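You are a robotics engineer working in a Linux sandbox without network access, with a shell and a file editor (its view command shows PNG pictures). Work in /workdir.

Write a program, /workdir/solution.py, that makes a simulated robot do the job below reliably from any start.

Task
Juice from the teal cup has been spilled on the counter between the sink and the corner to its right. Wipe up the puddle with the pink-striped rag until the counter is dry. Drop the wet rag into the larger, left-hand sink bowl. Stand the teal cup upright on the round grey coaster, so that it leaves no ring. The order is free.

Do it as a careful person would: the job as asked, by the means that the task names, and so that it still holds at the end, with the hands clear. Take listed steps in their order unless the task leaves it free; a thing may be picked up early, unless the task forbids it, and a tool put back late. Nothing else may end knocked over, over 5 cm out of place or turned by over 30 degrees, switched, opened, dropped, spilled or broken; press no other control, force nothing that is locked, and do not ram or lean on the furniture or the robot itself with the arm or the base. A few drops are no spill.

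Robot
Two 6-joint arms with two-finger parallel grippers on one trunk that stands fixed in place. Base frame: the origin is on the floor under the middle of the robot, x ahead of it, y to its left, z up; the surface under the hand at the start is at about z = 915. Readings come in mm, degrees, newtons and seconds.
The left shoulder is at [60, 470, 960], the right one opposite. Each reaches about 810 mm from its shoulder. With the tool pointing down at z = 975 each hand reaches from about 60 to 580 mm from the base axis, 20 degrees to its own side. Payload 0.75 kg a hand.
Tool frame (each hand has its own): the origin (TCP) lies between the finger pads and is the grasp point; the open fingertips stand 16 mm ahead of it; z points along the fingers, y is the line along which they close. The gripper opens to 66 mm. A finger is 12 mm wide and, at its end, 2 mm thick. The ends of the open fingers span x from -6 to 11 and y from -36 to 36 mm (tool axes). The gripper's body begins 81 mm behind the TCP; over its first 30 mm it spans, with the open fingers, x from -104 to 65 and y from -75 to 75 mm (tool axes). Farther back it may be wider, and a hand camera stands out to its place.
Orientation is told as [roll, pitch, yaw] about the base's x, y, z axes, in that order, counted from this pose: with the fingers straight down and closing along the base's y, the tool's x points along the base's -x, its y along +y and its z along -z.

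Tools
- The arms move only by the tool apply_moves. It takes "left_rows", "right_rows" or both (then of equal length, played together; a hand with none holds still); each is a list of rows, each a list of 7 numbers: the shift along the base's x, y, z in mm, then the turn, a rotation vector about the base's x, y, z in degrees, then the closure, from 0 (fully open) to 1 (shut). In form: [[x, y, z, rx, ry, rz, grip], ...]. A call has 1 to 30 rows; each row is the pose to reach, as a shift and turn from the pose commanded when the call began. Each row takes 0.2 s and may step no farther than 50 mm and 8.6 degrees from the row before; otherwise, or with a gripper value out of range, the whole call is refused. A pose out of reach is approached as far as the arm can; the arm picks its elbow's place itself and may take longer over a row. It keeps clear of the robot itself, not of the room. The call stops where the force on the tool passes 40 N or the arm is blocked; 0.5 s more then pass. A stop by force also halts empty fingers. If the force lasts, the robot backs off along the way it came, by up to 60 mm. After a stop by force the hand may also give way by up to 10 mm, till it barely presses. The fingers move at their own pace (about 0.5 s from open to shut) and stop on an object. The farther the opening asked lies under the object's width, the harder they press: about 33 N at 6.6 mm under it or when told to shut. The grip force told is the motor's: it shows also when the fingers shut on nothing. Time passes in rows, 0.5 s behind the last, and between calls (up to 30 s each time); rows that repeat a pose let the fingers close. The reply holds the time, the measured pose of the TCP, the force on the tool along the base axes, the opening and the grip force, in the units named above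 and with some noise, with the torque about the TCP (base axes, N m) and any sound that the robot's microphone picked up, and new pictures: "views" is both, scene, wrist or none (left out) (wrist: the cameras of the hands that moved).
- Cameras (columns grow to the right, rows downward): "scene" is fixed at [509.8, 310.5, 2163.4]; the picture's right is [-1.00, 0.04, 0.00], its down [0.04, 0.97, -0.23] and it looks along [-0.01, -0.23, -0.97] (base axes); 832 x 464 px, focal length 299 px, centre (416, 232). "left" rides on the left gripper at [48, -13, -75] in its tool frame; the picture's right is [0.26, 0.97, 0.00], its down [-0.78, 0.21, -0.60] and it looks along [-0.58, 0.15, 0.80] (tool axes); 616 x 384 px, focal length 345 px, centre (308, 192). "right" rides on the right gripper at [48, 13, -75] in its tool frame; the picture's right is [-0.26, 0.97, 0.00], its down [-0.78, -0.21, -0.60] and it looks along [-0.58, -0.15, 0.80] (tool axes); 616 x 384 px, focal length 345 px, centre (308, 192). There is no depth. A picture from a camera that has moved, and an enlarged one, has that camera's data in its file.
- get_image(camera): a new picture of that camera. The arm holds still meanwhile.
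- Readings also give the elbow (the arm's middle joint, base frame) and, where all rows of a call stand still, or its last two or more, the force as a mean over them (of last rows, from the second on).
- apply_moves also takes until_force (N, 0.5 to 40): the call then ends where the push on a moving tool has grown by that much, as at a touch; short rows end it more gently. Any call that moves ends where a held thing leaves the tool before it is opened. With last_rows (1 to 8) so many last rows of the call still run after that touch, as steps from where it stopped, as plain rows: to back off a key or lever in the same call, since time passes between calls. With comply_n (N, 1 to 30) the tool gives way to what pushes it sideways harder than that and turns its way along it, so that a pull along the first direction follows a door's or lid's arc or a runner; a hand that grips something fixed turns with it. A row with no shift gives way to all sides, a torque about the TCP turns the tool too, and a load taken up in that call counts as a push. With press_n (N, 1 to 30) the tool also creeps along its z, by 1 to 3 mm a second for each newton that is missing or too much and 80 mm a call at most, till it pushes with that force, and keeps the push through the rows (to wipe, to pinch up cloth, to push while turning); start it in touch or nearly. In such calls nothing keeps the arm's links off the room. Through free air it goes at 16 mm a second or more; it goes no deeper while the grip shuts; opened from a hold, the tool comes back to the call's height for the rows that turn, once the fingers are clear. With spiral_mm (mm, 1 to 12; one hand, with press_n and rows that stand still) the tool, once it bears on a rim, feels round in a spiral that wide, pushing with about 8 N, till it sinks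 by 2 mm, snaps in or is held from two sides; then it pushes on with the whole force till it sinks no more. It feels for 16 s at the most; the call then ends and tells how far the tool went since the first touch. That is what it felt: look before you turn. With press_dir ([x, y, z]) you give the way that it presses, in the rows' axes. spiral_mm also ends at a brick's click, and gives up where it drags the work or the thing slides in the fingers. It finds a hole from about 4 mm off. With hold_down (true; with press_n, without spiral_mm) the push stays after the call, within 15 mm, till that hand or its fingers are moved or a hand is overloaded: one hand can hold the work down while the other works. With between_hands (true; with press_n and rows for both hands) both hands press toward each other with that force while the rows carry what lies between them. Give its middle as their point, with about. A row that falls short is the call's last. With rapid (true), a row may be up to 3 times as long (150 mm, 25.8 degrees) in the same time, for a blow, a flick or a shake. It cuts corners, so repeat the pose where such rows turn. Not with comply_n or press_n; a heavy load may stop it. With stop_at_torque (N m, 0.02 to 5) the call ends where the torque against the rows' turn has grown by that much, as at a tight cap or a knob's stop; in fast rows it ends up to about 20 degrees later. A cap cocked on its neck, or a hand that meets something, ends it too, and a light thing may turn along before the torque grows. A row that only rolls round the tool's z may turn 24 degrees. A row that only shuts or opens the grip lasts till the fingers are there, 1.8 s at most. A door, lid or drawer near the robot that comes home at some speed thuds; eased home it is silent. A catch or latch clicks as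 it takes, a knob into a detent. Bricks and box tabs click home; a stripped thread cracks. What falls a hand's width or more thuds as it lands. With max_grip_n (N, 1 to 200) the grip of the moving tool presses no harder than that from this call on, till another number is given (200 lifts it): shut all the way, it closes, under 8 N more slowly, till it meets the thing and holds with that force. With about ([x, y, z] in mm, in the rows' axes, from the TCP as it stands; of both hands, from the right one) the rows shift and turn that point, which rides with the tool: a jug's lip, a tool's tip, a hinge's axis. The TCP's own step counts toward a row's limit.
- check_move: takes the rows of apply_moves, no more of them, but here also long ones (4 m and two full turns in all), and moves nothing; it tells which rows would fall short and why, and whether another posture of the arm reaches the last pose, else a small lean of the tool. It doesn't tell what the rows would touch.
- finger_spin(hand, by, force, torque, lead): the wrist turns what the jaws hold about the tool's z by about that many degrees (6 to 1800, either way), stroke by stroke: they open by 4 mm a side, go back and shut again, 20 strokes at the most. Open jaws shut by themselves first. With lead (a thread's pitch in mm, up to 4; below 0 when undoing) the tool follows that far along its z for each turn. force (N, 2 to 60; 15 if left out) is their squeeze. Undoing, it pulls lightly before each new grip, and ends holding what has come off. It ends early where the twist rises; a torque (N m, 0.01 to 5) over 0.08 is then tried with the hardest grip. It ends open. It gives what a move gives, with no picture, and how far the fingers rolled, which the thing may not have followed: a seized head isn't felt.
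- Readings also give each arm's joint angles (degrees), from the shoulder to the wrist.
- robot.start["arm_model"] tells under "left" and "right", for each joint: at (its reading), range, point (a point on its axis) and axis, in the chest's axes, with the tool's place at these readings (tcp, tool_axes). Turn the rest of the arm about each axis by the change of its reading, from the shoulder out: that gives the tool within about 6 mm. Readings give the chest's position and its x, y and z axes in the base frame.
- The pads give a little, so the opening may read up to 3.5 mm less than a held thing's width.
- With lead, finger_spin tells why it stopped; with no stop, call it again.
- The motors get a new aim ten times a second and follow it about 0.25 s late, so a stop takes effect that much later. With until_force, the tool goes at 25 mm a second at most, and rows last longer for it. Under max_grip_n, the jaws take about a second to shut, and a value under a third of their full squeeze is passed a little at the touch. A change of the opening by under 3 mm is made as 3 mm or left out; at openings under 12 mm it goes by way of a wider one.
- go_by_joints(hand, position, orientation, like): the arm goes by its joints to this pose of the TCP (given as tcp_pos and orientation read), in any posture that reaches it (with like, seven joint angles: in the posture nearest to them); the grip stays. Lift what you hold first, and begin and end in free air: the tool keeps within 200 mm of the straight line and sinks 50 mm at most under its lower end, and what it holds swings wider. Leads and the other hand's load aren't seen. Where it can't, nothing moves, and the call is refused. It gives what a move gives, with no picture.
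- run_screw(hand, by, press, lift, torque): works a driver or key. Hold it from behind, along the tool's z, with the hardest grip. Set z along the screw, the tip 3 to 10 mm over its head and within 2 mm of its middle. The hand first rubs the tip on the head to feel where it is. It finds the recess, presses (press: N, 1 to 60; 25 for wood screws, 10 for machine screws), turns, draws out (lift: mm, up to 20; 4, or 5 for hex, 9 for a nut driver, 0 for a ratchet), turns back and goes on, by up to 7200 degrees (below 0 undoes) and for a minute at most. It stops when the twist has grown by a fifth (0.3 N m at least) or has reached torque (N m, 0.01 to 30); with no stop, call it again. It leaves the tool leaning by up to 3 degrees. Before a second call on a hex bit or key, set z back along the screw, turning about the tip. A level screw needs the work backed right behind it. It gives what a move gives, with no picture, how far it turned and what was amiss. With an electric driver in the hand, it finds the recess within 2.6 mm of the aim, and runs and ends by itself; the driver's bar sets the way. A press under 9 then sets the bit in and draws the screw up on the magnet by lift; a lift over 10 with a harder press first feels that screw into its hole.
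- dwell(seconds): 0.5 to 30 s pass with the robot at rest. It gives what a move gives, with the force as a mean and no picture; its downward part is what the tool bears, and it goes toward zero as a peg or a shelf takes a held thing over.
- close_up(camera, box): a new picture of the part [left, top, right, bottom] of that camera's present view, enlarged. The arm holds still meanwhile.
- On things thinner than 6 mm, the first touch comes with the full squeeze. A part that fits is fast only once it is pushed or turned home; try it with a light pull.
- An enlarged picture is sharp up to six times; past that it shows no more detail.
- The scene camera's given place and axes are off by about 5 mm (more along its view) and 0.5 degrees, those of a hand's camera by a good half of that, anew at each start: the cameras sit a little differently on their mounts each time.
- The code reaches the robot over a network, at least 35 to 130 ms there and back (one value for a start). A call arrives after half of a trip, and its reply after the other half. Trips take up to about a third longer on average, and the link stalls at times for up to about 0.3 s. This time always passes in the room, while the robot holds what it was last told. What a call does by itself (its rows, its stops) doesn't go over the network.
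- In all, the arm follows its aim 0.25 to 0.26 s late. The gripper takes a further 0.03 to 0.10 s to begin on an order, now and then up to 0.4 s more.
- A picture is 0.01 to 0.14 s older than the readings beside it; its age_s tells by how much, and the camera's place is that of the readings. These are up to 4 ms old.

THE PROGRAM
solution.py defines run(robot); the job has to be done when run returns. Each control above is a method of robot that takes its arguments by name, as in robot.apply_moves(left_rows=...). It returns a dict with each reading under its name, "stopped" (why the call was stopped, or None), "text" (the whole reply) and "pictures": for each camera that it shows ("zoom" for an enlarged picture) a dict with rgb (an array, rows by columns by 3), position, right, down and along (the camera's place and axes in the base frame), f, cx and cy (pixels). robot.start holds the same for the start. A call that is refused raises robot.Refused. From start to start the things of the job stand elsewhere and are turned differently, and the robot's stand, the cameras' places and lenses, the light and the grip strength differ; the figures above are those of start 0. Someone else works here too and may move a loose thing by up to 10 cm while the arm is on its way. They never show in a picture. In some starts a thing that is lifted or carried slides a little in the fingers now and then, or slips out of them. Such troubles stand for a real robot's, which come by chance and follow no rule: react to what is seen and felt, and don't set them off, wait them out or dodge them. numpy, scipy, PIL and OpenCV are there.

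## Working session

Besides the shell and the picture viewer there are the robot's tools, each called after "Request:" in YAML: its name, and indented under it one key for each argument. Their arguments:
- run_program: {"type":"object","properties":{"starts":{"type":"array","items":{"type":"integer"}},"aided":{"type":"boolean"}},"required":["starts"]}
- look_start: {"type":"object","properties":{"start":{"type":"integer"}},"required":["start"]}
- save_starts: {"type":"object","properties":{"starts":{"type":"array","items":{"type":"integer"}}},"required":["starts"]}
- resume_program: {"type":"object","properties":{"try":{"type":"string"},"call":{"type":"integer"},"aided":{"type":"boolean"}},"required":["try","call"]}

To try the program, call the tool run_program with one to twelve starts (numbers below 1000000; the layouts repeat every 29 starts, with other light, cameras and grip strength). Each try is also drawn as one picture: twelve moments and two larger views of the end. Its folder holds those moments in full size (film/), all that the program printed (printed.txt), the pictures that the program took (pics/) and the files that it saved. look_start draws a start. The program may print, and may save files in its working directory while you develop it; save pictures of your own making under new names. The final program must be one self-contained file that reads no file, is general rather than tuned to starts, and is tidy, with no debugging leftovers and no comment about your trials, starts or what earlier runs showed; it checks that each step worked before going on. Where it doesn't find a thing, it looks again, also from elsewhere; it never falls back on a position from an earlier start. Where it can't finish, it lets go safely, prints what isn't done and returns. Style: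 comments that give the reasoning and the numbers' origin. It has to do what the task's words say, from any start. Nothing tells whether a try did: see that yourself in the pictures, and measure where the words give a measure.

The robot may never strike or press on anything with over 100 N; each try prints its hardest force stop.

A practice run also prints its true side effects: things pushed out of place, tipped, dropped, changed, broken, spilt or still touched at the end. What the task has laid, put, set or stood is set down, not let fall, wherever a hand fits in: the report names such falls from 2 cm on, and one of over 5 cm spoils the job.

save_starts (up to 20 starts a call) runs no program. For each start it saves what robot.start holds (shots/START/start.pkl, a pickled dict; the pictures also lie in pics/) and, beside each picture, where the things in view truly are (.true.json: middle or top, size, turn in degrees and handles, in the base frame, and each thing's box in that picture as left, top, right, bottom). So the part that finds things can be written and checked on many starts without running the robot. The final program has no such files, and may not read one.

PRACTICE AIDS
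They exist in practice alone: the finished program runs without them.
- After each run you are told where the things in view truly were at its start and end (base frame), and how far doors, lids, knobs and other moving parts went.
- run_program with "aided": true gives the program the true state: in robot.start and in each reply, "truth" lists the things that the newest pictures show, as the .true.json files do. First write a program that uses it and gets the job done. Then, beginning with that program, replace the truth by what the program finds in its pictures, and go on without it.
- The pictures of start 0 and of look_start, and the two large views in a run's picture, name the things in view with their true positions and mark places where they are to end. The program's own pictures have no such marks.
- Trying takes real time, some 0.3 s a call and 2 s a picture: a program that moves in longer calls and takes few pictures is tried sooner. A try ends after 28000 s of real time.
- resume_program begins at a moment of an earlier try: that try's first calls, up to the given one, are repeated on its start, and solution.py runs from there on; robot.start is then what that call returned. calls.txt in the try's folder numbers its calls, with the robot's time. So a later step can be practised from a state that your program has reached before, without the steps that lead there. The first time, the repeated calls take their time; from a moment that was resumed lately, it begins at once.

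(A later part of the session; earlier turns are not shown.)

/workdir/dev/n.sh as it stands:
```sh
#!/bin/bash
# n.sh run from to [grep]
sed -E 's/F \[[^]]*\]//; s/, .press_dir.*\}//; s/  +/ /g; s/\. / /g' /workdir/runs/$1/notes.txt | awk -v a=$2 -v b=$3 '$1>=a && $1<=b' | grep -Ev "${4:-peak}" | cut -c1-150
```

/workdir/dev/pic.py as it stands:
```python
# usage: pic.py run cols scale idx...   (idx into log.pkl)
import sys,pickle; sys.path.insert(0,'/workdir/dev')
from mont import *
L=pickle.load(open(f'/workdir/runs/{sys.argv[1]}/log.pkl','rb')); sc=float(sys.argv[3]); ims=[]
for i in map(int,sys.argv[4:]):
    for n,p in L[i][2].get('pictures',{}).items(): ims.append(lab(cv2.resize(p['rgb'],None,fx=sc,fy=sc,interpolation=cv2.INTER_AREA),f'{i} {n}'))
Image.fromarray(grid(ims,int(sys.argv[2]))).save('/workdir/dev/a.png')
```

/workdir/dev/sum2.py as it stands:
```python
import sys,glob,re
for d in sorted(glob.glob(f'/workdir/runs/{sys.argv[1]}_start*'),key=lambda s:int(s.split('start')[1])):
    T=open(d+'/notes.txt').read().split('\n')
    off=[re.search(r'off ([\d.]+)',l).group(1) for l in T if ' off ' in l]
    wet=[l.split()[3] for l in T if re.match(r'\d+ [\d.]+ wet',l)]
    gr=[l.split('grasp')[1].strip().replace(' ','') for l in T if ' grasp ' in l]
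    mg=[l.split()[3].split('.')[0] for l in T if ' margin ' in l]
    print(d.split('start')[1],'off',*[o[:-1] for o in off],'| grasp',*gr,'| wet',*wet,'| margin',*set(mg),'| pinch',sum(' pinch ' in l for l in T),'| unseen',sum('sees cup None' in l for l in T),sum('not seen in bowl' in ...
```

View /workdir/dev/a.png

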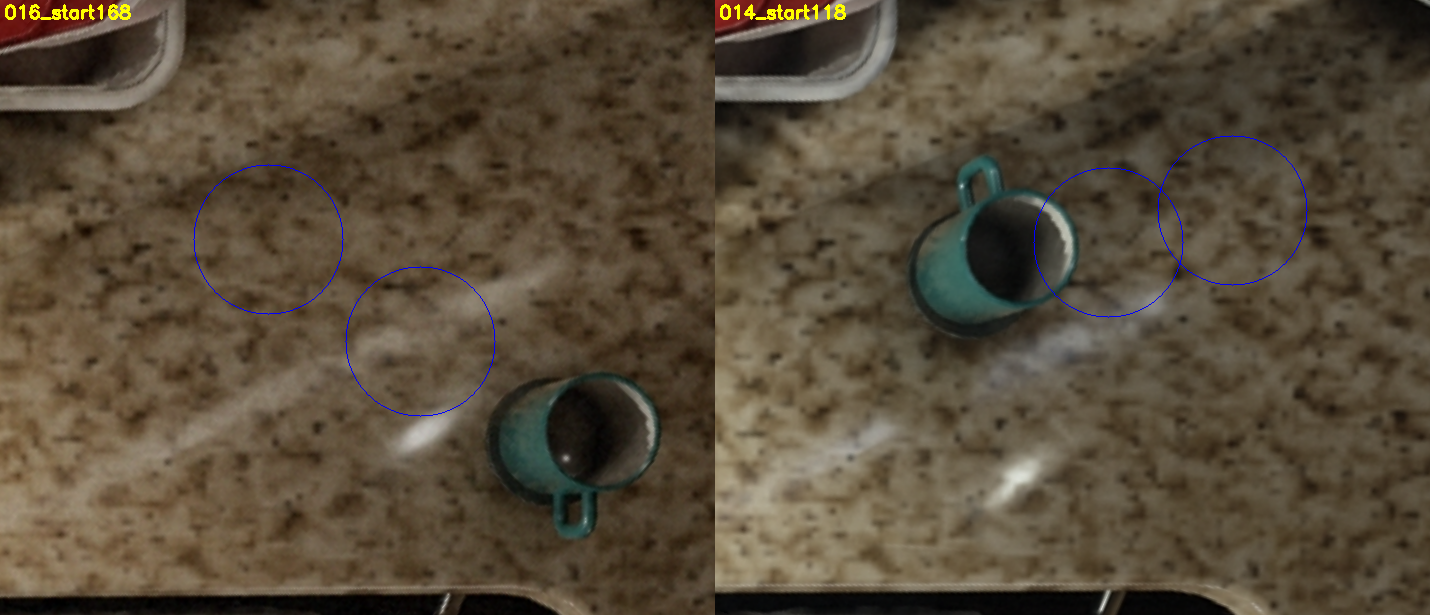

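Request:
run_program:
  starts: [147,149,175,177,179,181,183,184,186,188,190,193]

```text
start 147: the program ran to its end; ended at 161 s after 109 calls; force stops 0; side effects: none; picture: runs/017_start147/film.png
truly, at the start (base frame, mm): pink rag middle [389.0, -41.0, 922.0], its own corners [[426.0, 74.0, 920.0], [513.0, -20.0, 918.0], [391.0, -176.0, 919.0], [257.0, -31.0, 919.0]], 86% lying open; sink middle [543.0, 634.0, 775.0], turned -90.0 degrees; teal coffee cup middle [522.0, -573.0, 958.0], turned 0.0 degrees; slate coaster middle [461.0, -388.0, 918.0], turned 57.0 degrees; dessert spoon middle [598.0, 66.0, 1008.0], turned 92.0 degrees; frosted food box middle [660.0, -228.0, 1005.0], turned -90.0 degrees; dessert spoon middle [613.0, 66.0, 1008.0], turned 93.0 degrees; long red box lid middle [660.0, -184.0, 1005.0], turned -90.0 degrees; dessert spoon middle [627.0, 66.0, 1008.0], turned 93.0 degrees; red box lid middle [655.0, -160.0, 991.0], turned -90.0 degrees; dessert spoon middle [641.0, 66.0, 1008.0], turned 94.0 degrees; blender jug middle [706.0, -432.0, 1030.0], turned -98.0 degrees; red beaker middle [636.0, -51.0, 968.0], turned -92.0 degrees; blender beater middle [710.0, -405.0, 951.0], turned to 0.0 degrees (shut 0.0, open 360.0); small steel bowl middle [672.0, -58.0, 1039.0], turned -67.0 degrees; white dish rack middle [700.0, -100.0, 978.0], turned -90.0 degrees
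truly, at the end (base frame, mm): pink rag middle [480.0, 628.0, 699.0], its own corners [[386.0, 609.0, 682.0], [406.0, 657.0, 682.0], [481.0, 639.0, 682.0], [462.0, 621.0, 682.0]], 32% lying open; sink middle [543.0, 634.0, 775.0], turned -90.0 degrees; teal coffee cup middle [477.0, -391.0, 964.0], turned 1.0 degrees; slate coaster middle [461.0, -388.0, 918.0], turned 57.0 degrees; dishwasher power button middle [252.0, -380.0, 853.0], slid to -0.0 (shut 0.0, open 3.0)
truly, parts that move: blender beater turns from 0 (shut) to 360 (open) degrees: 0 at the start, 0 to 0 on the way, 0 at the end; swivel spout turns from -49 (shut) to 21 (open) degrees: 0 at the start, 0 to 0 on the way, 0 at the end; dishwasher power button slides from 0 (shut) to 3 (open) mm: -0 at the start, -0 to -0 on the way, -0 at the end

start 149: the program ran to its end; ended at 126 s after 78 calls; force stops 0; side effects: none; picture: runs/017_start149/film.png
truly, at the start (base frame, mm): pink rag middle [439.0, -91.0, 922.0], its own corners [[476.0, 24.0, 920.0], [563.0, -70.0, 918.0], [441.0, -226.0, 919.0], [307.0, -81.0, 919.0]], 86% lying open; sink middle [593.0, 584.0, 775.0], turned -90.0 degrees; teal coffee cup middle [546.0, -557.0, 958.0], turned -59.0 degrees; slate coaster middle [374.0, -352.0, 918.0], turned 113.0 degrees; blue sponge middle [550.0, 363.0, 889.0]; frosted food box middle [710.0, -278.0, 1005.0], turned -90.0 degrees; long red box lid middle [710.0, -234.0, 1005.0], turned -90.0 degrees; red box lid middle [705.0, -210.0, 991.0], turned -90.0 degrees
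truly, at the end (base frame, mm): pink rag middle [576.0, 577.0, 691.0], its own corners [[532.0, 492.0, 682.0], [559.0, 511.0, 691.0], [508.0, 597.0, 682.0], [502.0, 580.0, 686.0]], 38% lying open; sink middle [593.0, 584.0, 775.0], turned -90.0 degrees; teal coffee cup middle [378.0, -366.0, 964.0], turned -66.0 degrees; slate coaster middle [374.0, -352.0, 918.0], turned 113.0 degrees; dishwasher power button middle [302.0, -430.0, 853.0], slid to -0.0 (shut 0.0, open 3.0)
truly, parts that move: blender beater turns from 0 (shut) to 360 (open) degrees: 0 at the start, 0 to 0 on the way, 0 at the end; swivel spout turns from -49 (shut) to 21 (open) degrees: 0 at the start, 0 to 0 on the way, 0 at the end; dishwasher power button slides from 0 (shut) to 3 (open) mm: -0 at the start, -0 to -0 on the way, -0 at the end

start 175: the program ran to its end; ended at 122 s after 78 calls; force stops 0; side effects: none; picture: runs/017_start175/film.png
truly, at the start (base frame, mm): pink rag middle [439.0, -91.0, 922.0], its own corners [[476.0, 24.0, 920.0], [563.0, -70.0, 918.0], [441.0, -226.0, 919.0], [307.0, -81.0, 919.0]], 86% lying open; sink middle [593.0, 584.0, 775.0], turned -90.0 degrees; teal coffee cup middle [471.0, -442.0, 958.0], turned -169.0 degrees; slate coaster middle [419.0, -622.0, 918.0], turned -104.0 degrees; blue sponge middle [550.0, 363.0, 889.0]; frosted food box middle [710.0, -278.0, 1005.0], turned -90.0 degrees; long red box lid middle [710.0, -234.0, 1005.0], turned -90.0 degrees; red box lid middle [705.0, -210.0, 991.0], turned -90.0 degrees; blender jug middle [756.0, -482.0, 1030.0], turned -98.0 degrees; blender beater middle [760.0, -455.0, 951.0], turned to 0.0 degrees (shut 0.0, open 360.0); swivel spout middle [796.0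, 462.0, 1137.0], turned to 0.0 degrees (shut -49.0, open 21.0); red beaker middle [686.0, -101.0, 968.0], turned -92.0 degrees; small steel bowl middle [722.0, -108.0, 1039.0], turned -67.0 degrees; white dish rack middle [750.0, -150.0, 978.0], turned -90.0 degrees
truly, at the end (base frame, mm): pink rag middle [523.0, 556.0, 694.0], its own corners [[425.0, 572.0, 685.0], [477.0, 622.0, 682.0], [515.0, 556.0, 681.0], [504.0, 542.0, 681.0]], 39% lying open; sink middle [593.0, 584.0, 775.0], turned -90.0 degrees; teal coffee cup middle [401.0, -622.0, 964.0], turned -180.0 degrees; slate coaster middle [419.0, -622.0, 918.0], turned -104.0 degrees
truly, parts that move: blender beater turns from 0 (shut) to 360 (open) degrees: 0 at the start, 0 to 0 on the way, 0 at the end; swivel spout turns from -49 (shut) to 21 (open) degrees: 0 at the start, 0 to 0 on the way, 0 at the end

start 177: the program ran to its end; ended at 127 s after 80 calls; force stops 0; side effects: none; picture: runs/017_start177/film.png
truly, at the start (base frame, mm): pink rag middle [389.0, -41.0, 922.0], its own corners [[426.0, 74.0, 920.0], [513.0, -20.0, 918.0], [391.0, -176.0, 919.0], [257.0, -31.0, 919.0]], 86% lying open; sink middle [543.0, 634.0, 775.0], turned -90.0 degrees; teal coffee cup middle [453.0, -466.0, 958.0], turned 51.0 degrees; slate coaster middle [301.0, -401.0, 918.0], turned 29.0 degrees; dessert spoon middle [598.0, 66.0, 1008.0], turned 92.0 degrees; dessert spoon middle [613.0, 66.0, 1008.0], turned 93.0 degrees; dessert spoon middle [627.0, 66.0, 1008.0], turned 93.0 degrees; dessert spoon middle [641.0, 66.0, 1008.0], turned 94.0 degrees; long red box lid middle [660.0, -184.0, 1005.0], turned -90.0 degrees; red box lid middle [655.0, -160.0,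 991.0], turned -90.0 degrees; frosted food box middle [660.0, -228.0, 1005.0], turned -90.0 degrees; red beaker middle [636.0, -51.0, 968.0], turned -92.0 degrees; small steel bowl middle [672.0, -58.0, 1039.0], turned -67.0 degrees; white dish rack middle [700.0, -100.0, 978.0], turned -90.0 degrees; tea towel middle [210.0, -254.0, 667.0], its own corners [[197.0, -66.0, 495.0], [203.0, -423.0, 489.0], [227.0, -439.0, 543.0], [223.0, -81.0, 536.0]], 6% lying open
truly, at the end (base frame, mm): pink rag middle [492.0, 617.0, 697.0], its own corners [[391.0, 633.0, 683.0], [452.0, 675.0, 682.0], [524.0, 614.0, 682.0], [439.0, 607.0, 681.0]], 36% lying open; sink middle [543.0, 634.0, 775.0], turned -90.0 degrees; teal coffee cup middle [310.0, -387.0, 964.0], turned 51.0 degrees; slate coaster middle [301.0, -401.0, 918.0], turned 29.0 degrees
truly, parts that move: blender beater turns from 0 (shut) to 360 (open) degrees: 0 at the start, 0 to 0 on the way, 0 at the end; swivel spout turns from -49 (shut) to 21 (open) degrees: 0 at the start, 0 to 0 on the way, 0 at the end

start 179: the program ran to its end; ended at 139 s after 85 calls; force stops 0; side effects: none; picture: runs/017_start179/film.png
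truly, at the start (base frame, mm): pink rag middle [389.0, -41.0, 922.0], its own corners [[426.0, 74.0, 920.0], [513.0, -20.0, 918.0], [391.0, -176.0, 919.0], [257.0, -31.0, 919.0]], 86% lying open; sink middle [543.0, 634.0, 775.0], turned -90.0 degrees; teal coffee cup middle [465.0, -537.0, 958.0], turned 82.0 degrees; slate coaster middle [280.0, -567.0, 918.0], turned -77.0 degrees; blue sponge middle [500.0, 413.0, 889.0]; blender lid middle [710.0, -405.0, 1159.0], turned -98.0 degrees; blender jug middle [706.0, -432.0, 1030.0], turned -98.0 degrees; frosted food box middle [660.0, -228.0, 1005.0], turned -90.0 degrees; swivel spout middle [746.0, 512.0, 1137.0], turned to 0.0 degrees (shut -49.0, open 21.0); blender beater middle [710.0, -405.0, 951.0], turned to 0.0 degrees (shut 0.0, open 360.0); long red box lid middle [660.0, -184.0, 1005.0], turned -90.0 degrees; red box lid middle [655.0, -160.0, 991.0], turned -90.0 degrees; note card middle [796.0, 436.0, 1066.0], turned -82.0 degrees; fork middle [588.0, 848.0, 1026.0], turned -90.0 degrees; tap lever middle [815.0, 429.0, 1005.0], turned to 0.0 degrees (shut 0.0, open 48.0); fork middle [603.0, 848.0, 1025.0], turned -90.0 degrees
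truly, at the end (base frame, mm): pink rag middle [512.0, 618.0, 692.0], its own corners [[458.0, 541.0, 687.0], [482.0, 543.0, 704.0], [452.0, 686.0, 693.0], [443.0, 670.0, 687.0]], 35% lying open; sink middle [543.0, 634.0, 775.0], turned -90.0 degrees; teal coffee cup middle [280.0, -545.0, 964.0], turned 86.0 degrees; slate coaster middle [280.0, -567.0, 918.0], turned -77.0 degrees; dishwasher power button middle [252.0, -380.0, 853.0], slid to -0.0 (shut 0.0, open 3.0)
truly, parts that move: swivel spout turns from -49 (shut) to 21 (open) degrees: 0 at the start, 0 to 0 on the way, 0 at the end; blender beater turns from 0 (shut) to 360 (open) degrees: 0 at the start, 0 to 0 on the way, 0 at the end; tap lever turns from 0 (shut) to 48 (open) degrees: 0 at the start, 0 to 0 on the way, 0 at the end; dishwasher power button slides from 0 (shut) to 3 (open) mm: -0 at the start, -0 to -0 on the way, -0 at the end

start 181: the program ran to its end; ended at 131 s after 81 calls; force stops 0; side effects: none; picture: runs/017_start181/film.png
truly, at the start (base frame, mm): pink rag middle [389.0, -41.0, 922.0], its own corners [[426.0, 74.0, 920.0], [513.0, -19.0, 918.0], [392.0, -176.0, 919.0], [257.0, -30.0, 919.0]], 86% lying open; sink middle [543.0, 634.0, 775.0], turned -90.0 degrees; teal coffee cup middle [490.0, -511.0, 958.0], turned -70.0 degrees; slate coaster middle [371.0, -447.0, 918.0], turned 178.0 degrees; dessert spoon middle [598.0, 66.0, 1008.0], turned 92.0 degrees; frosted food box middle [660.0, -228.0, 1005.0], turned -90.0 degrees; dessert spoon middle [612.0, 66.0, 1008.0], turned 93.0 degrees; long red box lid middle [660.0, -184.0, 1005.0], turned -90.0 degrees; red box lid middle [655.0, -160.0, 991.0], turned -90.0 degrees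; dessert spoon middle [627.0, 66.0, 1008.0], turned 93.0 degrees; dessert spoon middle [641.0, 66.0, 1008.0], turned 94.0 degrees; red beaker middle [636.0, -51.0, 968.0], turned -92.0 degrees; small steel bowl middle [672.0, -58.0, 1039.0], turned -67.0 degrees; blender jug middle [706.0, -432.0, 1030.0], turned -98.0 degrees; blender beater middle [710.0, -405.0, 951.0], turned to 0.0 degrees (shut 0.0, open 360.0); white dish rack middle [700.0, -100.0, 978.0], turned -90.0 degrees
truly, at the end (base frame, mm): pink rag middle [522.0, 585.0, 688.0], its own corners [[437.0, 594.0, 682.0], [513.0, 489.0, 693.0], [529.0, 675.0, 682.0], [433.0, 625.0, 682.0]], 45% lying open; sink middle [543.0, 634.0, 775.0], turned -90.0 degrees; teal coffee cup middle [374.0, -459.0, 964.0], turned -73.0 degrees; slate coaster middle [371.0, -447.0, 918.0], turned 178.0 degrees; dishwasher power button middle [253.0, -380.0, 853.0], slid to -0.0 (shut 0.0, open 3.0)
truly, parts that move: blender beater turns from 0 (shut) to 360 (open) degrees: 0 at the start, 0 to 0 on the way, 0 at the end; swivel spout turns from -49 (shut) to 21 (open) degrees: 0 at the start, 0 to 0 on the way, 0 at the end; dishwasher power button slides from 0 (shut) to 3 (open) mm: -0 at the start, -0 to -0 on the way, -0 at the end

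start 183: the program ran to its end; ended at 23 s after 18 calls; force stops 0; side effects: none; picture: runs/017_start183/film.png
truly, at the start (base frame, mm): pink rag middle [389.0, -41.0, 922.0], its own corners [[426.0, 74.0, 920.0], [513.0, -19.0, 918.0], [392.0, -176.0, 919.0], [257.0, -30.0, 919.0]], 86% lying open; sink middle [543.0, 634.0, 775.0], turned -90.0 degrees; teal coffee cup middle [475.0, -581.0, 958.0], turned -82.0 degrees; slate coaster middle [383.0, -403.0, 918.0], turned -56.0 degrees; blue sponge middle [500.0, 413.0, 889.0]; swivel spout middle [746.0, 512.0, 1137.0], turned to 0.0 degrees (shut -49.0, open 21.0); long red box lid middle [660.0, -184.0, 1005.0], turned -90.0 degrees; frosted food box middle [660.0, -228.0, 1005.0], turned -90.0 degrees; red box lid middle [655.0, -160.0, 991.0], turned -90.0 degrees; note card middle [796.0, 436.0, 1066.0], turned -82.0 degrees; red beaker middle [636.0, -51.0, 968.0], turned -92.0 degrees; small steel bowl middle [672.0, -58.0, 1039.0], turned -67.0 degrees; fork middle [588.0, 848.0, 1026.0], turned -90.0 degrees; dessert spoon middle [598.0, 66.0, 1008.0], turned 92.0 degrees; fork middle [603.0, 849.0, 1025.0], turned -90.0 degrees; tap lever middle [815.0, 429.0, 1005.0], turned to 0.0 degrees (shut 0.0, open 48.0)
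truly, at the end (base frame, mm): pink rag middle [389.0, -41.0, 922.0], its own corners [[426.0, 74.0, 920.0], [513.0, -19.0, 918.0], [392.0, -176.0, 919.0], [257.0, -30.0, 919.0]], 86% lying open; sink middle [543.0, 634.0, 775.0], turned -90.0 degrees; teal coffee cup middle [475.0, -581.0, 958.0], turned -82.0 degrees; slate coaster middle [383.0, -403.0, 918.0], turned -56.0 degrees; dishwasher power button middle [253.0, -380.0, 853.0], slid to -0.0 (shut 0.0, open 3.0); dishwasher start button middle [253.0, -420.0, 853.0], slid to -0.0 (shut 0.0, open 3.0)
truly, parts that move: swivel spout turns from -49 (shut) to 21 (open) degrees: 0 at the start, 0 to 0 on the way, 0 at the end; tap lever turns from 0 (shut) to 48 (open) degrees: 0 at the start, 0 to 0 on the way, 0 at the end; dishwasher power button slides from 0 (shut) to 3 (open) mm: -0 at the start, -0 to -0 on the way, -0 at the end; dishwasher start button slides from 0 (shut) to 3 (open) mm: -0 at the start, -0 to -0 on the way, -0 at the end
Given up: the sink was not found.
Not done: the counter is not wiped dry.
Not done: the rag is not in the large bowl.
Not done: the cup is not on the middle of the coaster.

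start 184: the program ran to its end; ended at 181 s after 127 calls; force stops 0; side effects: none; picture: runs/017_start184/film.png
truly, at the start (base frame, mm): pink rag middle [389.0, -141.0, 922.0], its own corners [[426.0, -26.0, 920.0], [513.0, -119.0, 918.0], [392.0, -276.0, 919.0], [257.0, -130.0, 919.0]], 86% lying open; sink middle [543.0, 534.0, 775.0], turned -90.0 degrees; teal coffee cup middle [480.0, -531.0, 958.0], turned 56.0 degrees; slate coaster middle [317.0, -616.0, 918.0], turned -123.0 degrees; blue sponge middle [500.0, 313.0, 889.0]; fork middle [588.0, 748.0, 1026.0], turned -90.0 degrees; fork middle [573.0, 777.0, 1024.0], turned 90.0 degrees; long red box lid middle [660.0, -284.0, 1005.0], turned -90.0 degrees; frosted food box middle [660.0, -328.0, 1005.0], turned -90.0 degrees; red box lid middle [655.0, -260.0, 991.0], turned -90.0 degrees; swivel spout middle [746.0, 412.0, 1137.0], turned to 0.0 degrees (shut -49.0, open 21.0)
truly, at the end (base frame, mm): pink rag middle [541.0, 548.0, 692.0], its own corners [[477.0, 597.0, 690.0], [471.0, 564.0, 682.0], [491.0, 498.0, 685.0], [487.0, 485.0, 683.0]], 39% lying open; sink middle [543.0, 534.0, 775.0], turned -90.0 degrees; teal coffee cup middle [323.0, -606.0, 964.0], turned 76.0 degrees; slate coaster middle [318.0, -618.0, 918.0], turned -123.0 degrees
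truly, parts that move: swivel spout turns from -49 (shut) to 21 (open) degrees: 0 at the start, 0 to 0 on the way, 0 at the end; blender beater turns from 0 (shut) to 360 (open) degrees: 0 at the start, 0 to 0 on the way, 0 at the end
Once more: the cup has slipped in the fingers.
Once more: the cup has slipped in the fingers.
Once more: the cup has slipped in the fingers.

start 186: the program ran to its end; ended at 158 s after 100 calls; force stops 0; side effects: none; picture: runs/017_start186/film.png
truly, at the start (base frame, mm): pink rag middle [439.0, -41.0, 922.0], its own corners [[476.0, 74.0, 920.0], [563.0, -19.0, 918.0], [442.0, -176.0, 919.0], [307.0, -30.0, 919.0]], 86% lying open; sink middle [593.0, 634.0, 775.0], turned -90.0 degrees; teal coffee cup middle [552.0, -546.0, 958.0], turned 39.0 degrees; slate coaster middle [404.0, -489.0, 918.0], turned -18.0 degrees; blue sponge middle [550.0, 413.0, 889.0]; frosted food box middle [710.0, -228.0, 1005.0], turned -90.0 degrees; long red box lid middle [710.0, -184.0, 1005.0], turned -90.0 degrees; red box lid middle [705.0, -160.0, 991.0], turned -90.0 degrees; swivel spout middle [796.0, 512.0, 1137.0], turned to 0.0 degrees (shut -49.0, open 21.0); red beaker middle [686.0, -51.0, 968.0], turned -92.0 degrees; small steel bowl middle [722.0, -58.0, 1039.0], turned -67.0 degrees; dessert spoon middle [648.0, 66.0, 1008.0], turned 92.0 degrees; tea towel middle [260.0, -254.0, 667.0], its own corners [[247.0, -66.0, 495.0], [253.0, -423.0, 489.0], [277.0, -439.0, 543.0], [273.0, -81.0, 536.0]], 6% lying open; white dish rack middle [750.0, -100.0, 978.0], turned -90.0 degrees; blender lid middle [760.0, -405.0, 1159.0], turned -98.0 degrees
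truly, at the end (base frame, mm): pink rag middle [576.0, 610.0, 693.0], its own corners [[505.0, 552.0, 686.0], [550.0, 680.0, 702.0], [558.0, 654.0, 682.0], [506.0, 560.0, 682.0]], 32% lying open; sink middle [593.0, 634.0, 775.0], turned -90.0 degrees; teal coffee cup middle [414.0, -474.0, 964.0], turned 51.0 degrees; slate coaster middle [404.0, -489.0, 918.0], turned -18.0 degrees; dishwasher power button middle [303.0, -380.0, 853.0], slid to -0.0 (shut 0.0, open 3.0); dishwasher start button middle [303.0, -420.0, 853.0], slid to -0.0 (shut 0.0, open 3.0)
truly, parts that move: swivel spout turns from -49 (shut) to 21 (open) degrees: 0 at the start, 0 to 0 on the way, 0 at the end; blender beater turns from 0 (shut) to 360 (open) degrees: 0 at the start, 0 to 0 on the way, 0 at the end; dishwasher power button slides from 0 (shut) to 3 (open) mm: -0 at the start, -0 to -0 on the way, -0 at the end; dishwasher start button slides from 0 (shut) to 3 (open) mm: -0 at the start, -0 to -0 on the way, -0 at the end
Once more: the cup has slipped in the fingers.

start 188: the program ran to its end; ended at 138 s after 85 calls; force stops 0; side effects: none; picture: runs/017_start188/film.png
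truly, at the start (base frame, mm): pink rag middle [439.0, -41.0, 922.0], its own corners [[476.0, 74.0, 920.0], [563.0, -20.0, 918.0], [441.0, -176.0, 919.0], [307.0, -31.0, 919.0]], 86% lying open; sink middle [593.0, 634.0, 775.0], turned -90.0 degrees; teal coffee cup middle [564.0, -456.0, 958.0], turned 99.0 degrees; slate coaster middle [331.0, -442.0, 918.0], turned 107.0 degrees; blue sponge middle [550.0, 413.0, 889.0]; frosted food box middle [710.0, -228.0, 1005.0], turned -90.0 degrees; long red box lid middle [710.0, -184.0, 1005.0], turned -90.0 degrees; red box lid middle [705.0, -160.0, 991.0], turned -90.0 degrees; blender lid middle [760.0, -405.0, 1159.0], turned -98.0 degrees; swivel spout middle [796.0, 512.0, 1137.0], turned to 0.0 degrees (shut -49.0, open 21.0); blender jug middle [756.0, -432.0, 1030.0], turned -98.0 degrees; blender beater middle [760.0, -405.0, 951.0], turned to 0.0 degrees (shut 0.0, open 360.0); red beaker middle [686.0, -51.0, 968.0], turned -92.0 degrees; small steel bowl middle [722.0, -58.0, 1039.0], turned -67.0 degrees; fork middle [638.0, 848.0, 1026.0], turned -90.0 degrees
truly, at the end (base frame, mm): pink rag middle [554.0, 628.0, 698.0], its own corners [[471.0, 613.0, 683.0], [514.0, 682.0, 689.0], [510.0, 632.0, 682.0], [505.0, 619.0, 682.0]], 30% lying open; sink middle [593.0, 634.0, 775.0], turned -90.0 degrees; teal coffee cup middle [328.0, -424.0, 964.0], turned 97.0 degrees; slate coaster middle [331.0, -442.0, 918.0], turned 107.0 degrees; dishwasher power button middle [302.0, -380.0, 853.0], slid to -0.0 (shut 0.0, open 3.0); dishwasher start button middle [302.0, -420.0, 853.0], slid to -0.0 (shut 0.0, open 3.0)
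truly, parts that move: swivel spout turns from -49 (shut) to 21 (open) degrees: 0 at the start, 0 to 0 on the way, 0 at the end; blender beater turns from 0 (shut) to 360 (open) degrees: 0 at the start, 0 to 0 on the way, 0 at the end; dishwasher power button slides from 0 (shut) to 3 (open) mm: -0 at the start, -0 to -0 on the way, -0 at the end; dishwasher start button slides from 0 (shut) to 3 (open) mm: -0 at the start, -0 to -0 on the way, -0 at the end

start 190: the program ran to its end; ended at 127 s after 82 calls; force stops 0; side effects: none; picture: runs/017_start190/film.png
truly, at the start (base frame, mm): pink rag middle [389.0, -41.0, 922.0], its own corners [[426.0, 74.0, 920.0], [513.0, -19.0, 918.0], [392.0, -176.0, 919.0], [257.0, -30.0, 919.0]], 86% lying open; sink middle [543.0, 634.0, 775.0], turned -90.0 degrees; teal coffee cup middle [520.0, -550.0, 958.0], turned 71.0 degrees; slate coaster middle [317.0, -492.0, 918.0], turned 99.0 degrees; blue sponge middle [500.0, 413.0, 889.0]; swivel spout middle [746.0, 512.0, 1137.0], turned to 0.0 degrees (shut -49.0, open 21.0); frosted food box middle [660.0, -228.0, 1005.0], turned -90.0 degrees; long red box lid middle [660.0, -184.0, 1005.0], turned -90.0 degrees; red box lid middle [655.0, -160.0, 991.0], turned -90.0 degrees; blender jug middle [706.0, -432.0, 1030.0], turned -98.0 degrees; blender beater middle [710.0, -405.0, 951.0], turned to 0.0 degrees (shut 0.0, open 360.0); tap lever middle [815.0, 429.0, 1005.0], turned to 0.0 degrees (shut 0.0, open 48.0); red beaker middle [636.0, -51.0, 968.0], turned -92.0 degrees; dessert spoon middle [598.0, 66.0, 1008.0], turned 92.0 degrees; small steel bowl middle [672.0, -58.0, 1039.0], turned -67.0 degrees
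truly, at the end (base frame, mm): pink rag middle [508.0, 613.0, 693.0], its own corners [[437.0, 681.0, 690.0], [469.0, 662.0, 682.0], [480.0, 605.0, 682.0], [451.0, 609.0, 682.0]], 38% lying open; sink middle [543.0, 634.0, 775.0], turned -90.0 degrees; teal coffee cup middle [320.0, -475.0, 964.0], turned 81.0 degrees; slate coaster middle [317.0, -492.0, 918.0], turned 99.0 degrees; dishwasher power button middle [253.0, -380.0, 853.0], slid to -0.0 (shut 0.0, open 3.0); dishwasher start button middle [253.0, -420.0, 853.0], slid to -0.0 (shut 0.0, open 3.0)
truly, parts that move: swivel spout turns from -49 (shut) to 21 (open) degrees: 0 at the start, 0 to 0 on the way, 0 at the end; blender beater turns from 0 (shut) to 360 (open) degrees: 0 at the start, 0 to 0 on the way, 0 at the end; tap lever turns from 0 (shut) to 48 (open) degrees: 0 at the start, 0 to 0 on the way, 0 at the end; dishwasher power button slides from 0 (shut) to 3 (open) mm: -0 at the start, -0 to -0 on the way, -0 at the end; dishwasher start button slides from 0 (shut) to 3 (open) mm: -0 at the start, -0 to -0 on the way, -0 at the end

start 193: the program ran to its end; ended at 128 s after 78 calls; force stops 0; side effects: none; picture: runs/017_start193/film.png
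truly, at the start (base frame, mm): pink rag middle [389.0, -41.0, 922.0], its own corners [[426.0, 74.0, 920.0], [513.0, -20.0, 918.0], [391.0, -176.0, 919.0], [257.0, -31.0, 919.0]], 86% lying open; sink middle [543.0, 634.0, 775.0], turned -90.0 degrees; teal coffee cup middle [476.0, -560.0, 958.0], turned 89.0 degrees; slate coaster middle [332.0, -504.0, 918.0], turned -2.0 degrees; dessert spoon middle [598.0, 66.0, 1008.0], turned 92.0 degrees; dessert spoon middle [613.0, 66.0, 1008.0], turned 93.0 degrees; dessert spoon middle [627.0, 66.0, 1008.0], turned 93.0 degrees; dessert spoon middle [641.0, 66.0, 1008.0], turned 94.0 degrees; red beaker middle [636.0, -51.0, 968.0], turned -92.0 degrees; frosted food box middle [660.0, -228.0, 1005.0], turned -90.0 degrees; long red box lid middle [660.0, -184.0, 1005.0], turned -90.0 degrees; small steel bowl middle [672.0, -58.0, 1039.0], turned -67.0 degrees; red box lid middle [655.0, -160.0, 991.0], turned -90.0 degrees
truly, at the end (base frame, mm): pink rag middle [521.0, 627.0, 696.0], its own corners [[448.0, 632.0, 697.0], [459.0, 615.0, 691.0], [475.0, 615.0, 682.0], [469.0, 580.0, 682.0]], 31% lying open; sink middle [543.0, 634.0, 775.0], turned -90.0 degrees; teal coffee cup middle [334.0, -484.0, 964.0], turned 84.0 degrees; slate coaster middle [332.0, -504.0, 918.0], turned -2.0 degrees; dishwasher power button middle [252.0, -380.0, 853.0], slid to -0.0 (shut 0.0, open 3.0); dishwasher start button middle [252.0, -420.0, 853.0], slid to -0.0 (shut 0.0, open 3.0)
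truly, parts that move: blender beater turns from 0 (shut) to 360 (open) degrees: 0 at the start, 0 to 0 on the way, 0 at the end; swivel spout turns from -49 (shut) to 21 (open) degrees: 0 at the start, 0 to 0 on the way, 0 at the end; dishwasher power button slides from 0 (shut) to 3 (open) mm: -0 at the start, -0 to -0 on the way, -0 at the end; dishwasher start button slides from 0 (shut) to 3 (open) mm: -0 at the start, -0 to -0 on the way, -0 at the end
```

```bash
cd /workdir; python dev/sum2.py 017; dev/n.sh 017_start183 0 50 'goal' ; python dev/pic.py 017_start183 3 0.7 0 5 7 9 11 13
```

```text
147 off 190.3 7.5 3.6 3.6 | grasp (0,0) (0,0) | wet 0 | margin 81 | pinch 1 | unseen 0 0 | stops []
149 off 251.4 3.2 3.2 | grasp (0,0) | wet 0 | margin 93 | pinch 1 | unseen 0 0 | stops []
175 off 197.9 1.8 1.8 | grasp (0,0) | wet 0 | margin 79 | pinch 1 | unseen 0 0 | stops []
177 off 163.3 2.2 2.2 | grasp (20,0) | wet 0 | margin 95 | pinch 1 | unseen 0 0 | stops []
179 off 185.2 2.0 2.0 | grasp (60,0) | wet 0 | margin 102 | pinch 1 | unseen 1 0 | stops []
181 off 122.9 3.6 3.6 | grasp (0,0) | wet 0 | margin 96 | pinch 1 | unseen 1 0 | stops []
183 off | grasp | wet | margin | pinch 0 | unseen 0 0 | stops []
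184 off 170.2 102.9 6.1 3.8 3.8 | grasp (30,0) (30,0) (40,0) | wet 0 | margin 90 | pinch 1 | unseen 0 0 | stops []
186 off 152.2 95.7 1.5 1.5 | grasp (10,0) (20,0) | wet 0 | margin 82 | pinch 1 | unseen 0 0 | stops []
188 off 237.3 0.7 0.5 | grasp (70,0) | wet 0 | margin 99 | pinch 1 | unseen 1 0 | stops []
190 off 211.9 1.0 1.0 | grasp (50,0) | wet 0 | margin 84 | pinch 1 | unseen 0 0 | stops []
193 off 158.9 4.0 4.0 | grasp (-60,0) | wet 0 | margin 95 | pinch 1 | unseen 1 0 | stops []
5 5.4 peak find_sink 4.00 [524 612.] 0.53
7 8.8 left look 127 error [-15.3 -6.9 -0.1 -2.6 0.6 -0.3]
7 8.8 peak find_sink 4.00 [948 332.] 0.18
9 10.7 left look None error [-15.3 -6.9 -0.1 -2.6 0.6 -0.3]
9 10.7 peak find_sink 4.00 [516 640.] 0.32
11 12.6 left look None error [-15.3 -6.9 -0.1 -2.6 0.6 -0.3]
11 12.6 peak find_sink 4.00 [512 640.] 0.47
13 14.3 left look None error [-15.3 -6.9 -0.1 -2.6 0.6 -0.3]
13 14.3 peak find_sink 4.00 [508 640.] 0.51
15 16.1 left look None error [-15.3 -6.9 -0.1 -2.6 0.6 -0.3]
15 16.1 peak find_sink 4.00 [508 640.] 0.53
17 17.9 left look None error [-15.3 -6.9 -0.1 -2.6 0.6 -0.3]
17 17.9 peak find_sink 4.00 [508 640.] 0.50
```

View /workdir/dev/a.png

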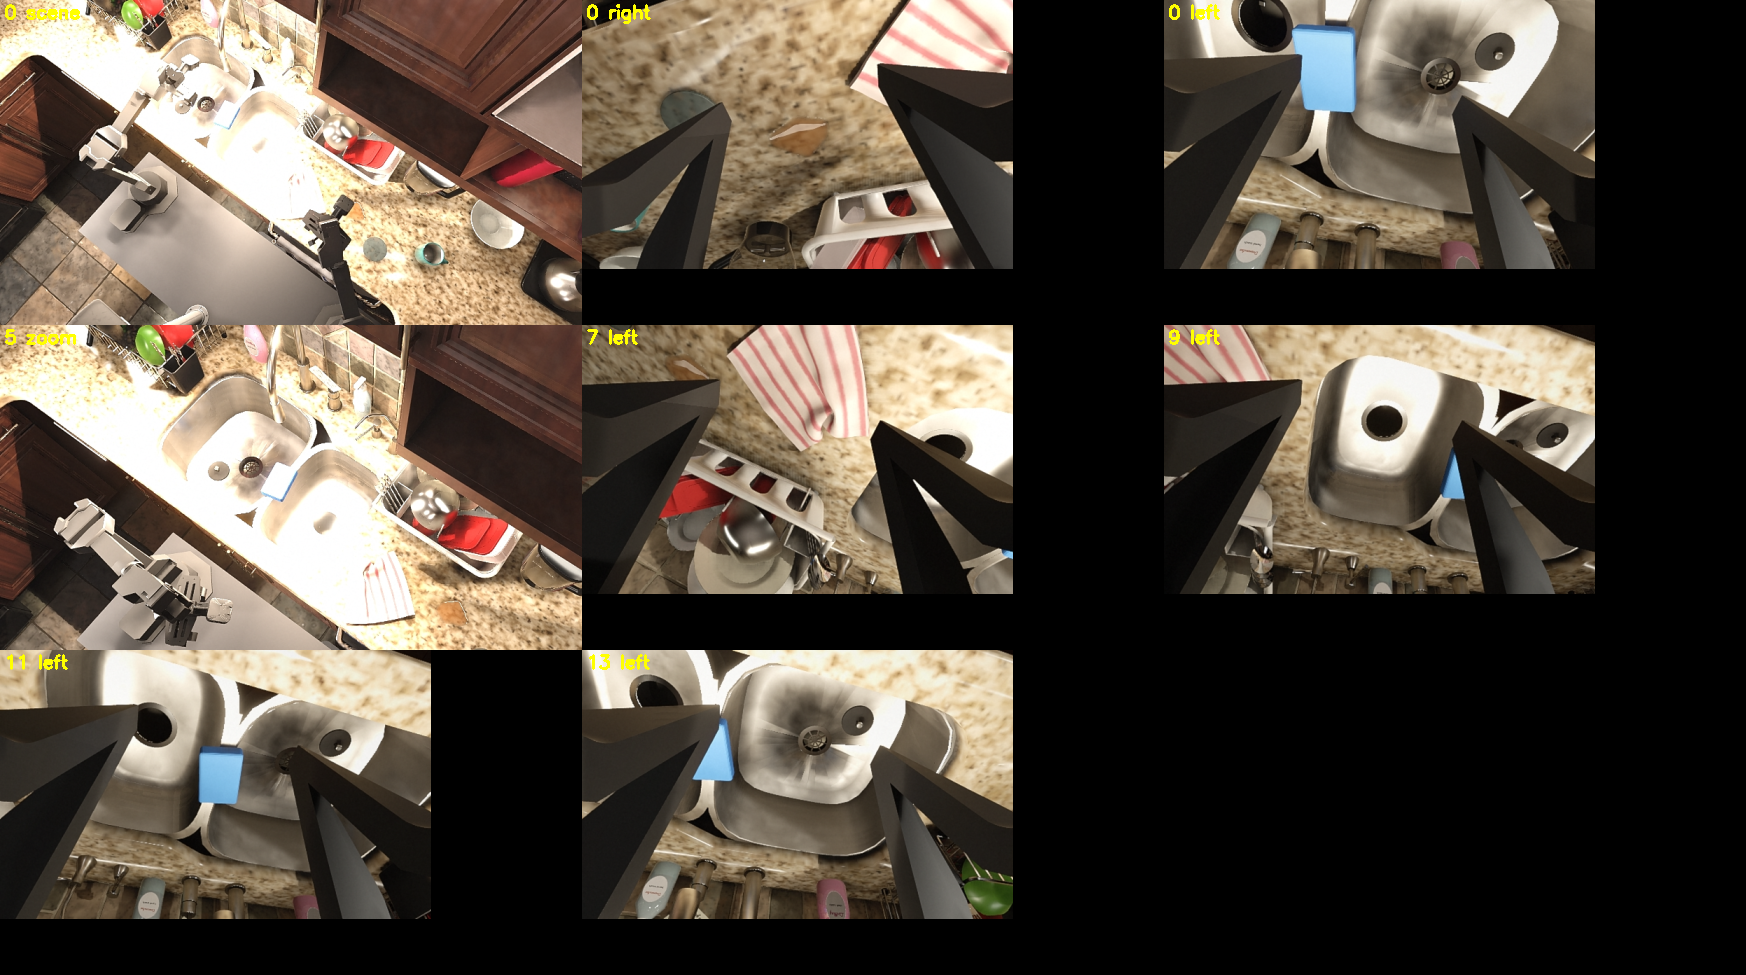

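Request:
save_starts:
  starts: [300,301,302,303,304,305,306,307,308,309,310,311,312,313,314,315,316,317,318,319]

```text
shots/300: start.pkl, pics/000_scene.true.json, pics/000_right.true.json, pics/000_left.true.json
shots/301: start.pkl, pics/000_scene.true.json, pics/000_right.true.json, pics/000_left.true.json
shots/302: start.pkl, pics/000_scene.true.json, pics/000_right.true.json, pics/000_left.true.json
shots/303: start.pkl, pics/000_scene.true.json, pics/000_right.true.json, pics/000_left.true.json
shots/304: start.pkl, pics/000_scene.true.json, pics/000_right.true.json, pics/000_left.true.json
shots/305: start.pkl, pics/000_scene.true.json, pics/000_right.true.json, pics/000_left.true.json
shots/306: start.pkl, pics/000_scene.true.json, pics/000_right.true.json, pics/000_left.true.json
shots/307: start.pkl, pics/000_scene.true.json, pics/000_right.true.json, pics/000_left.true.json
shots/308: start.pkl, pics/000_scene.true.json, pics/000_right.true.json, pics/000_left.true.json
shots/309: start.pkl, pics/000_scene.true.json, pics/000_right.true.json, pics/000_left.true.json
shots/310: start.pkl, pics/000_scene.true.json, pics/000_right.true.json, pics/000_left.true.json
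shots/311: start.pkl, pics/000_scene.true.json, pics/000_right.true.json, pics/000_left.true.json
shots/312: start.pkl, pics/000_scene.true.json, pics/000_right.true.json, pics/000_left.true.json
shots/313: start.pkl, pics/000_scene.true.json, pics/000_right.true.json, pics/000_left.true.json
shots/314: start.pkl, pics/000_scene.true.json, pics/000_right.true.json, pics/000_left.true.json
shots/315: start.pkl, pics/000_scene.true.json, pics/000_right.true.json, pics/000_left.true.json
shots/316: start.pkl, pics/000_scene.true.json, pics/000_right.true.json, pics/000_left.true.json
shots/317: start.pkl, pics/000_scene.true.json, pics/000_right.true.json, pics/000_left.true.json
shots/318: start.pkl, pics/000_scene.true.json, pics/000_right.true.json, pics/000_left.true.json
shots/319: start.pkl, pics/000_scene.true.json, pics/000_right.true.json, pics/000_left.true.json
```

```bash
cd /workdir && cat dev/t_see.py | head -60; ls shots | wc -l
```

```text
import sys,pickle,time,re; sys.path.insert(0,'/workdir/dev')
src=open('/workdir/dev/p1_see.py').read()
exec(src)
np.set_printoptions(precision=1,suppress=True,linewidth=200)
from lib0 import thing, rpy
PK=[]
_pk=Plan.peak
def pk(s,sc):
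    p,v=_pk(s,sc); far=~s.within(p,60); PK.append((round(v,2),round(float(sc[far].max()),2) if far.any() else None)); return p,v
Plan.peak=pk
def body(o):
    c=thing(o,'teal coffee cup'); return at(np.array(c['centre'])-18*heading(c['yaw']),915),c['yaw']
if __name__=='__main__':
  for s in [0,2,3,5,7,9,10,13,21,23,24,26]:
    L=pickle.load(open(f'/workdir/runs/008_start{s}/log.pkl','rb')); o=L[3][2]
    Z=[L[k][2]['pictures']['zoom'] for k in range(4,10)]
    cast=granite_cast([View(z,(0,0)) for z in Z[:2]],RIGHT_AREA); V=[View(z,cast) for z in Z]
    cupT,yaw=body(o); coT=np.array(thing(o,'slate coaster')['centre']); ragT=np.array(thing(o,'pink rag')['centre']); sk=np.array(thing(o,'sink')['centre'])
    t=time.time(); PK.clear(); d=lambda a,b: None if a is None else (a-b)[:2]
    cup=find_cup(V[:2],RIGHT_AREA); cup2=find_cup([V[3]],around(cup,60))
    hv=handle_votes(V[3],cup2)
    co=find_coaster(V[:2],RIGHT_AREA,cup); co2=find_coaster([V[4]],around(co,70),cup)
    pu=find_puddle(V[:2],RIGHT_AREA); rg=find_rag(V[:2],RIGHT_AREA); si=find_sink([V[2]],LEFT_AREA)
    print(s,'cup',d(cup,cupT),d(cup2,cupT),'h %.0f %.2f'%(wrap(HANDLE_AZIMUTHS[hv.argmax()]-yaw),hv.max()),'co',d(co,coT),d(co2,coT),'pud',d(pu.mean(0),ragT),len(pu)*2.25,'rag',d(rg.mean(0),ragT),len(rg)*4,'sink',d(si,sk),'%.1fs'%(time.time()-t))
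    print('    ',[PK[i] for i in (0,3,4,5,7,8,9)])
60
```

Request:
save_starts:
  starts: [320,321,322,323,324,325,326,327,328,329,330,331,332,333,334,335,336,337,338,339]

```text
shots/320: start.pkl, pics/000_scene.true.json, pics/000_right.true.json, pics/000_left.true.json
shots/321: start.pkl, pics/000_scene.true.json, pics/000_right.true.json, pics/000_left.true.json
shots/322: start.pkl, pics/000_scene.true.json, pics/000_right.true.json, pics/000_left.true.json
shots/323: start.pkl, pics/000_scene.true.json, pics/000_right.true.json, pics/000_left.true.json
shots/324: start.pkl, pics/000_scene.true.json, pics/000_right.true.json, pics/000_left.true.json
shots/325: start.pkl, pics/000_scene.true.json, pics/000_right.true.json, pics/000_left.true.json
shots/326: start.pkl, pics/000_scene.true.json, pics/000_right.true.json, pics/000_left.true.json
shots/327: start.pkl, pics/000_scene.true.json, pics/000_right.true.json, pics/000_left.true.json
shots/328: start.pkl, pics/000_scene.true.json, pics/000_right.true.json, pics/000_left.true.json
shots/329: start.pkl, pics/000_scene.true.json, pics/000_right.true.json, pics/000_left.true.json
shots/330: start.pkl, pics/000_scene.true.json, pics/000_right.true.json, pics/000_left.true.json
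shots/331: start.pkl, pics/000_scene.true.json, pics/000_right.true.json, pics/000_left.true.json
shots/332: start.pkl, pics/000_scene.true.json, pics/000_right.true.json, pics/000_left.true.json
shots/333: start.pkl, pics/000_scene.true.json, pics/000_right.true.json, pics/000_left.true.json
shots/334: start.pkl, pics/000_scene.true.json, pics/000_right.true.json, pics/000_left.true.json
shots/335: start.pkl, pics/000_scene.true.json, pics/000_right.true.json, pics/000_left.true.json
shots/336: start.pkl, pics/000_scene.true.json, pics/000_right.true.json, pics/000_left.true.json
shots/337: start.pkl, pics/000_scene.true.json, pics/000_right.true.json, pics/000_left.true.json
shots/338: start.pkl, pics/000_scene.true.json, pics/000_right.true.json, pics/000_left.true.json
shots/339: start.pkl, pics/000_scene.true.json, pics/000_right.true.json, pics/000_left.true.json
```

Request:
save_starts:
  starts: [340,341,342,343,344,345,346,347,348,349,350,351,352,353,354,355,356,357,358,359]

```text
shots/340: start.pkl, pics/000_scene.true.json, pics/000_right.true.json, pics/000_left.true.json
shots/341: start.pkl, pics/000_scene.true.json, pics/000_right.true.json, pics/000_left.true.json
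shots/342: start.pkl, pics/000_scene.true.json, pics/000_right.true.json, pics/000_left.true.json
shots/343: start.pkl, pics/000_scene.true.json, pics/000_right.true.json, pics/000_left.true.json
shots/344: start.pkl, pics/000_scene.true.json, pics/000_right.true.json, pics/000_left.true.json
shots/345: start.pkl, pics/000_scene.true.json, pics/000_right.true.json, pics/000_left.true.json
shots/346: start.pkl, pics/000_scene.true.json, pics/000_right.true.json, pics/000_left.true.json
shots/347: start.pkl, pics/000_scene.true.json, pics/000_right.true.json, pics/000_left.true.json
shots/348: start.pkl, pics/000_scene.true.json, pics/000_right.true.json, pics/000_left.true.json
shots/349: start.pkl, pics/000_scene.true.json, pics/000_right.true.json, pics/000_left.true.json
shots/350: start.pkl, pics/000_scene.true.json, pics/000_right.true.json, pics/000_left.true.json
shots/351: start.pkl, pics/000_scene.true.json, pics/000_right.true.json, pics/000_left.true.json
shots/352: start.pkl, pics/000_scene.true.json, pics/000_right.true.json, pics/000_left.true.json
shots/353: start.pkl, pics/000_scene.true.json, pics/000_right.true.json, pics/000_left.true.json
shots/354: start.pkl, pics/000_scene.true.json, pics/000_right.true.json, pics/000_left.true.json
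shots/355: start.pkl, pics/000_scene.true.json, pics/000_right.true.json, pics/000_left.true.json
shots/356: start.pkl, pics/000_scene.true.json, pics/000_right.true.json, pics/000_left.true.json
shots/357: start.pkl, pics/000_scene.true.json, pics/000_right.true.json, pics/000_left.true.json
shots/358: start.pkl, pics/000_scene.true.json, pics/000_right.true.json, pics/000_left.true.json
shots/359: start.pkl, pics/000_scene.true.json, pics/000_right.true.json, pics/000_left.true.json
```

Request:
save_starts:
  starts: [360,361,362,363,364,365,366,367,368,369,370,371,372,373,374,375,376,377,378,379]

```text
shots/360: start.pkl, pics/000_scene.true.json, pics/000_right.true.json, pics/000_left.true.json
shots/361: start.pkl, pics/000_scene.true.json, pics/000_right.true.json, pics/000_left.true.json
shots/362: start.pkl, pics/000_scene.true.json, pics/000_right.true.json, pics/000_left.true.json
shots/363: start.pkl, pics/000_scene.true.json, pics/000_right.true.json, pics/000_left.true.json
shots/364: start.pkl, pics/000_scene.true.json, pics/000_right.true.json, pics/000_left.true.json
shots/365: start.pkl, pics/000_scene.true.json, pics/000_right.true.json, pics/000_left.true.json
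shots/366: start.pkl, pics/000_scene.true.json, pics/000_right.true.json, pics/000_left.true.json
shots/367: start.pkl, pics/000_scene.true.json, pics/000_right.true.json, pics/000_left.true.json
shots/368: start.pkl, pics/000_scene.true.json, pics/000_right.true.json, pics/000_left.true.json
shots/369: start.pkl, pics/000_scene.true.json, pics/000_right.true.json, pics/000_left.true.json
shots/370: start.pkl, pics/000_scene.true.json, pics/000_right.true.json, pics/000_left.true.json
shots/371: start.pkl, pics/000_scene.true.json, pics/000_right.true.json, pics/000_left.true.json
shots/372: start.pkl, pics/000_scene.true.json, pics/000_right.true.json, pics/000_left.true.json
shots/373: start.pkl, pics/000_scene.true.json, pics/000_right.true.json, pics/000_left.true.json
shots/374: start.pkl, pics/000_scene.true.json, pics/000_right.true.json, pics/000_left.true.json
shots/375: start.pkl, pics/000_scene.true.json, pics/000_right.true.json, pics/000_left.true.json
shots/376: start.pkl, pics/000_scene.true.json, pics/000_right.true.json, pics/000_left.true.json
shots/377: start.pkl, pics/000_scene.true.json, pics/000_right.true.json, pics/000_left.true.json
shots/378: start.pkl, pics/000_scene.true.json, pics/000_right.true.json, pics/000_left.true.json
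shots/379: start.pkl, pics/000_scene.true.json, pics/000_right.true.json, pics/000_left.true.json
```

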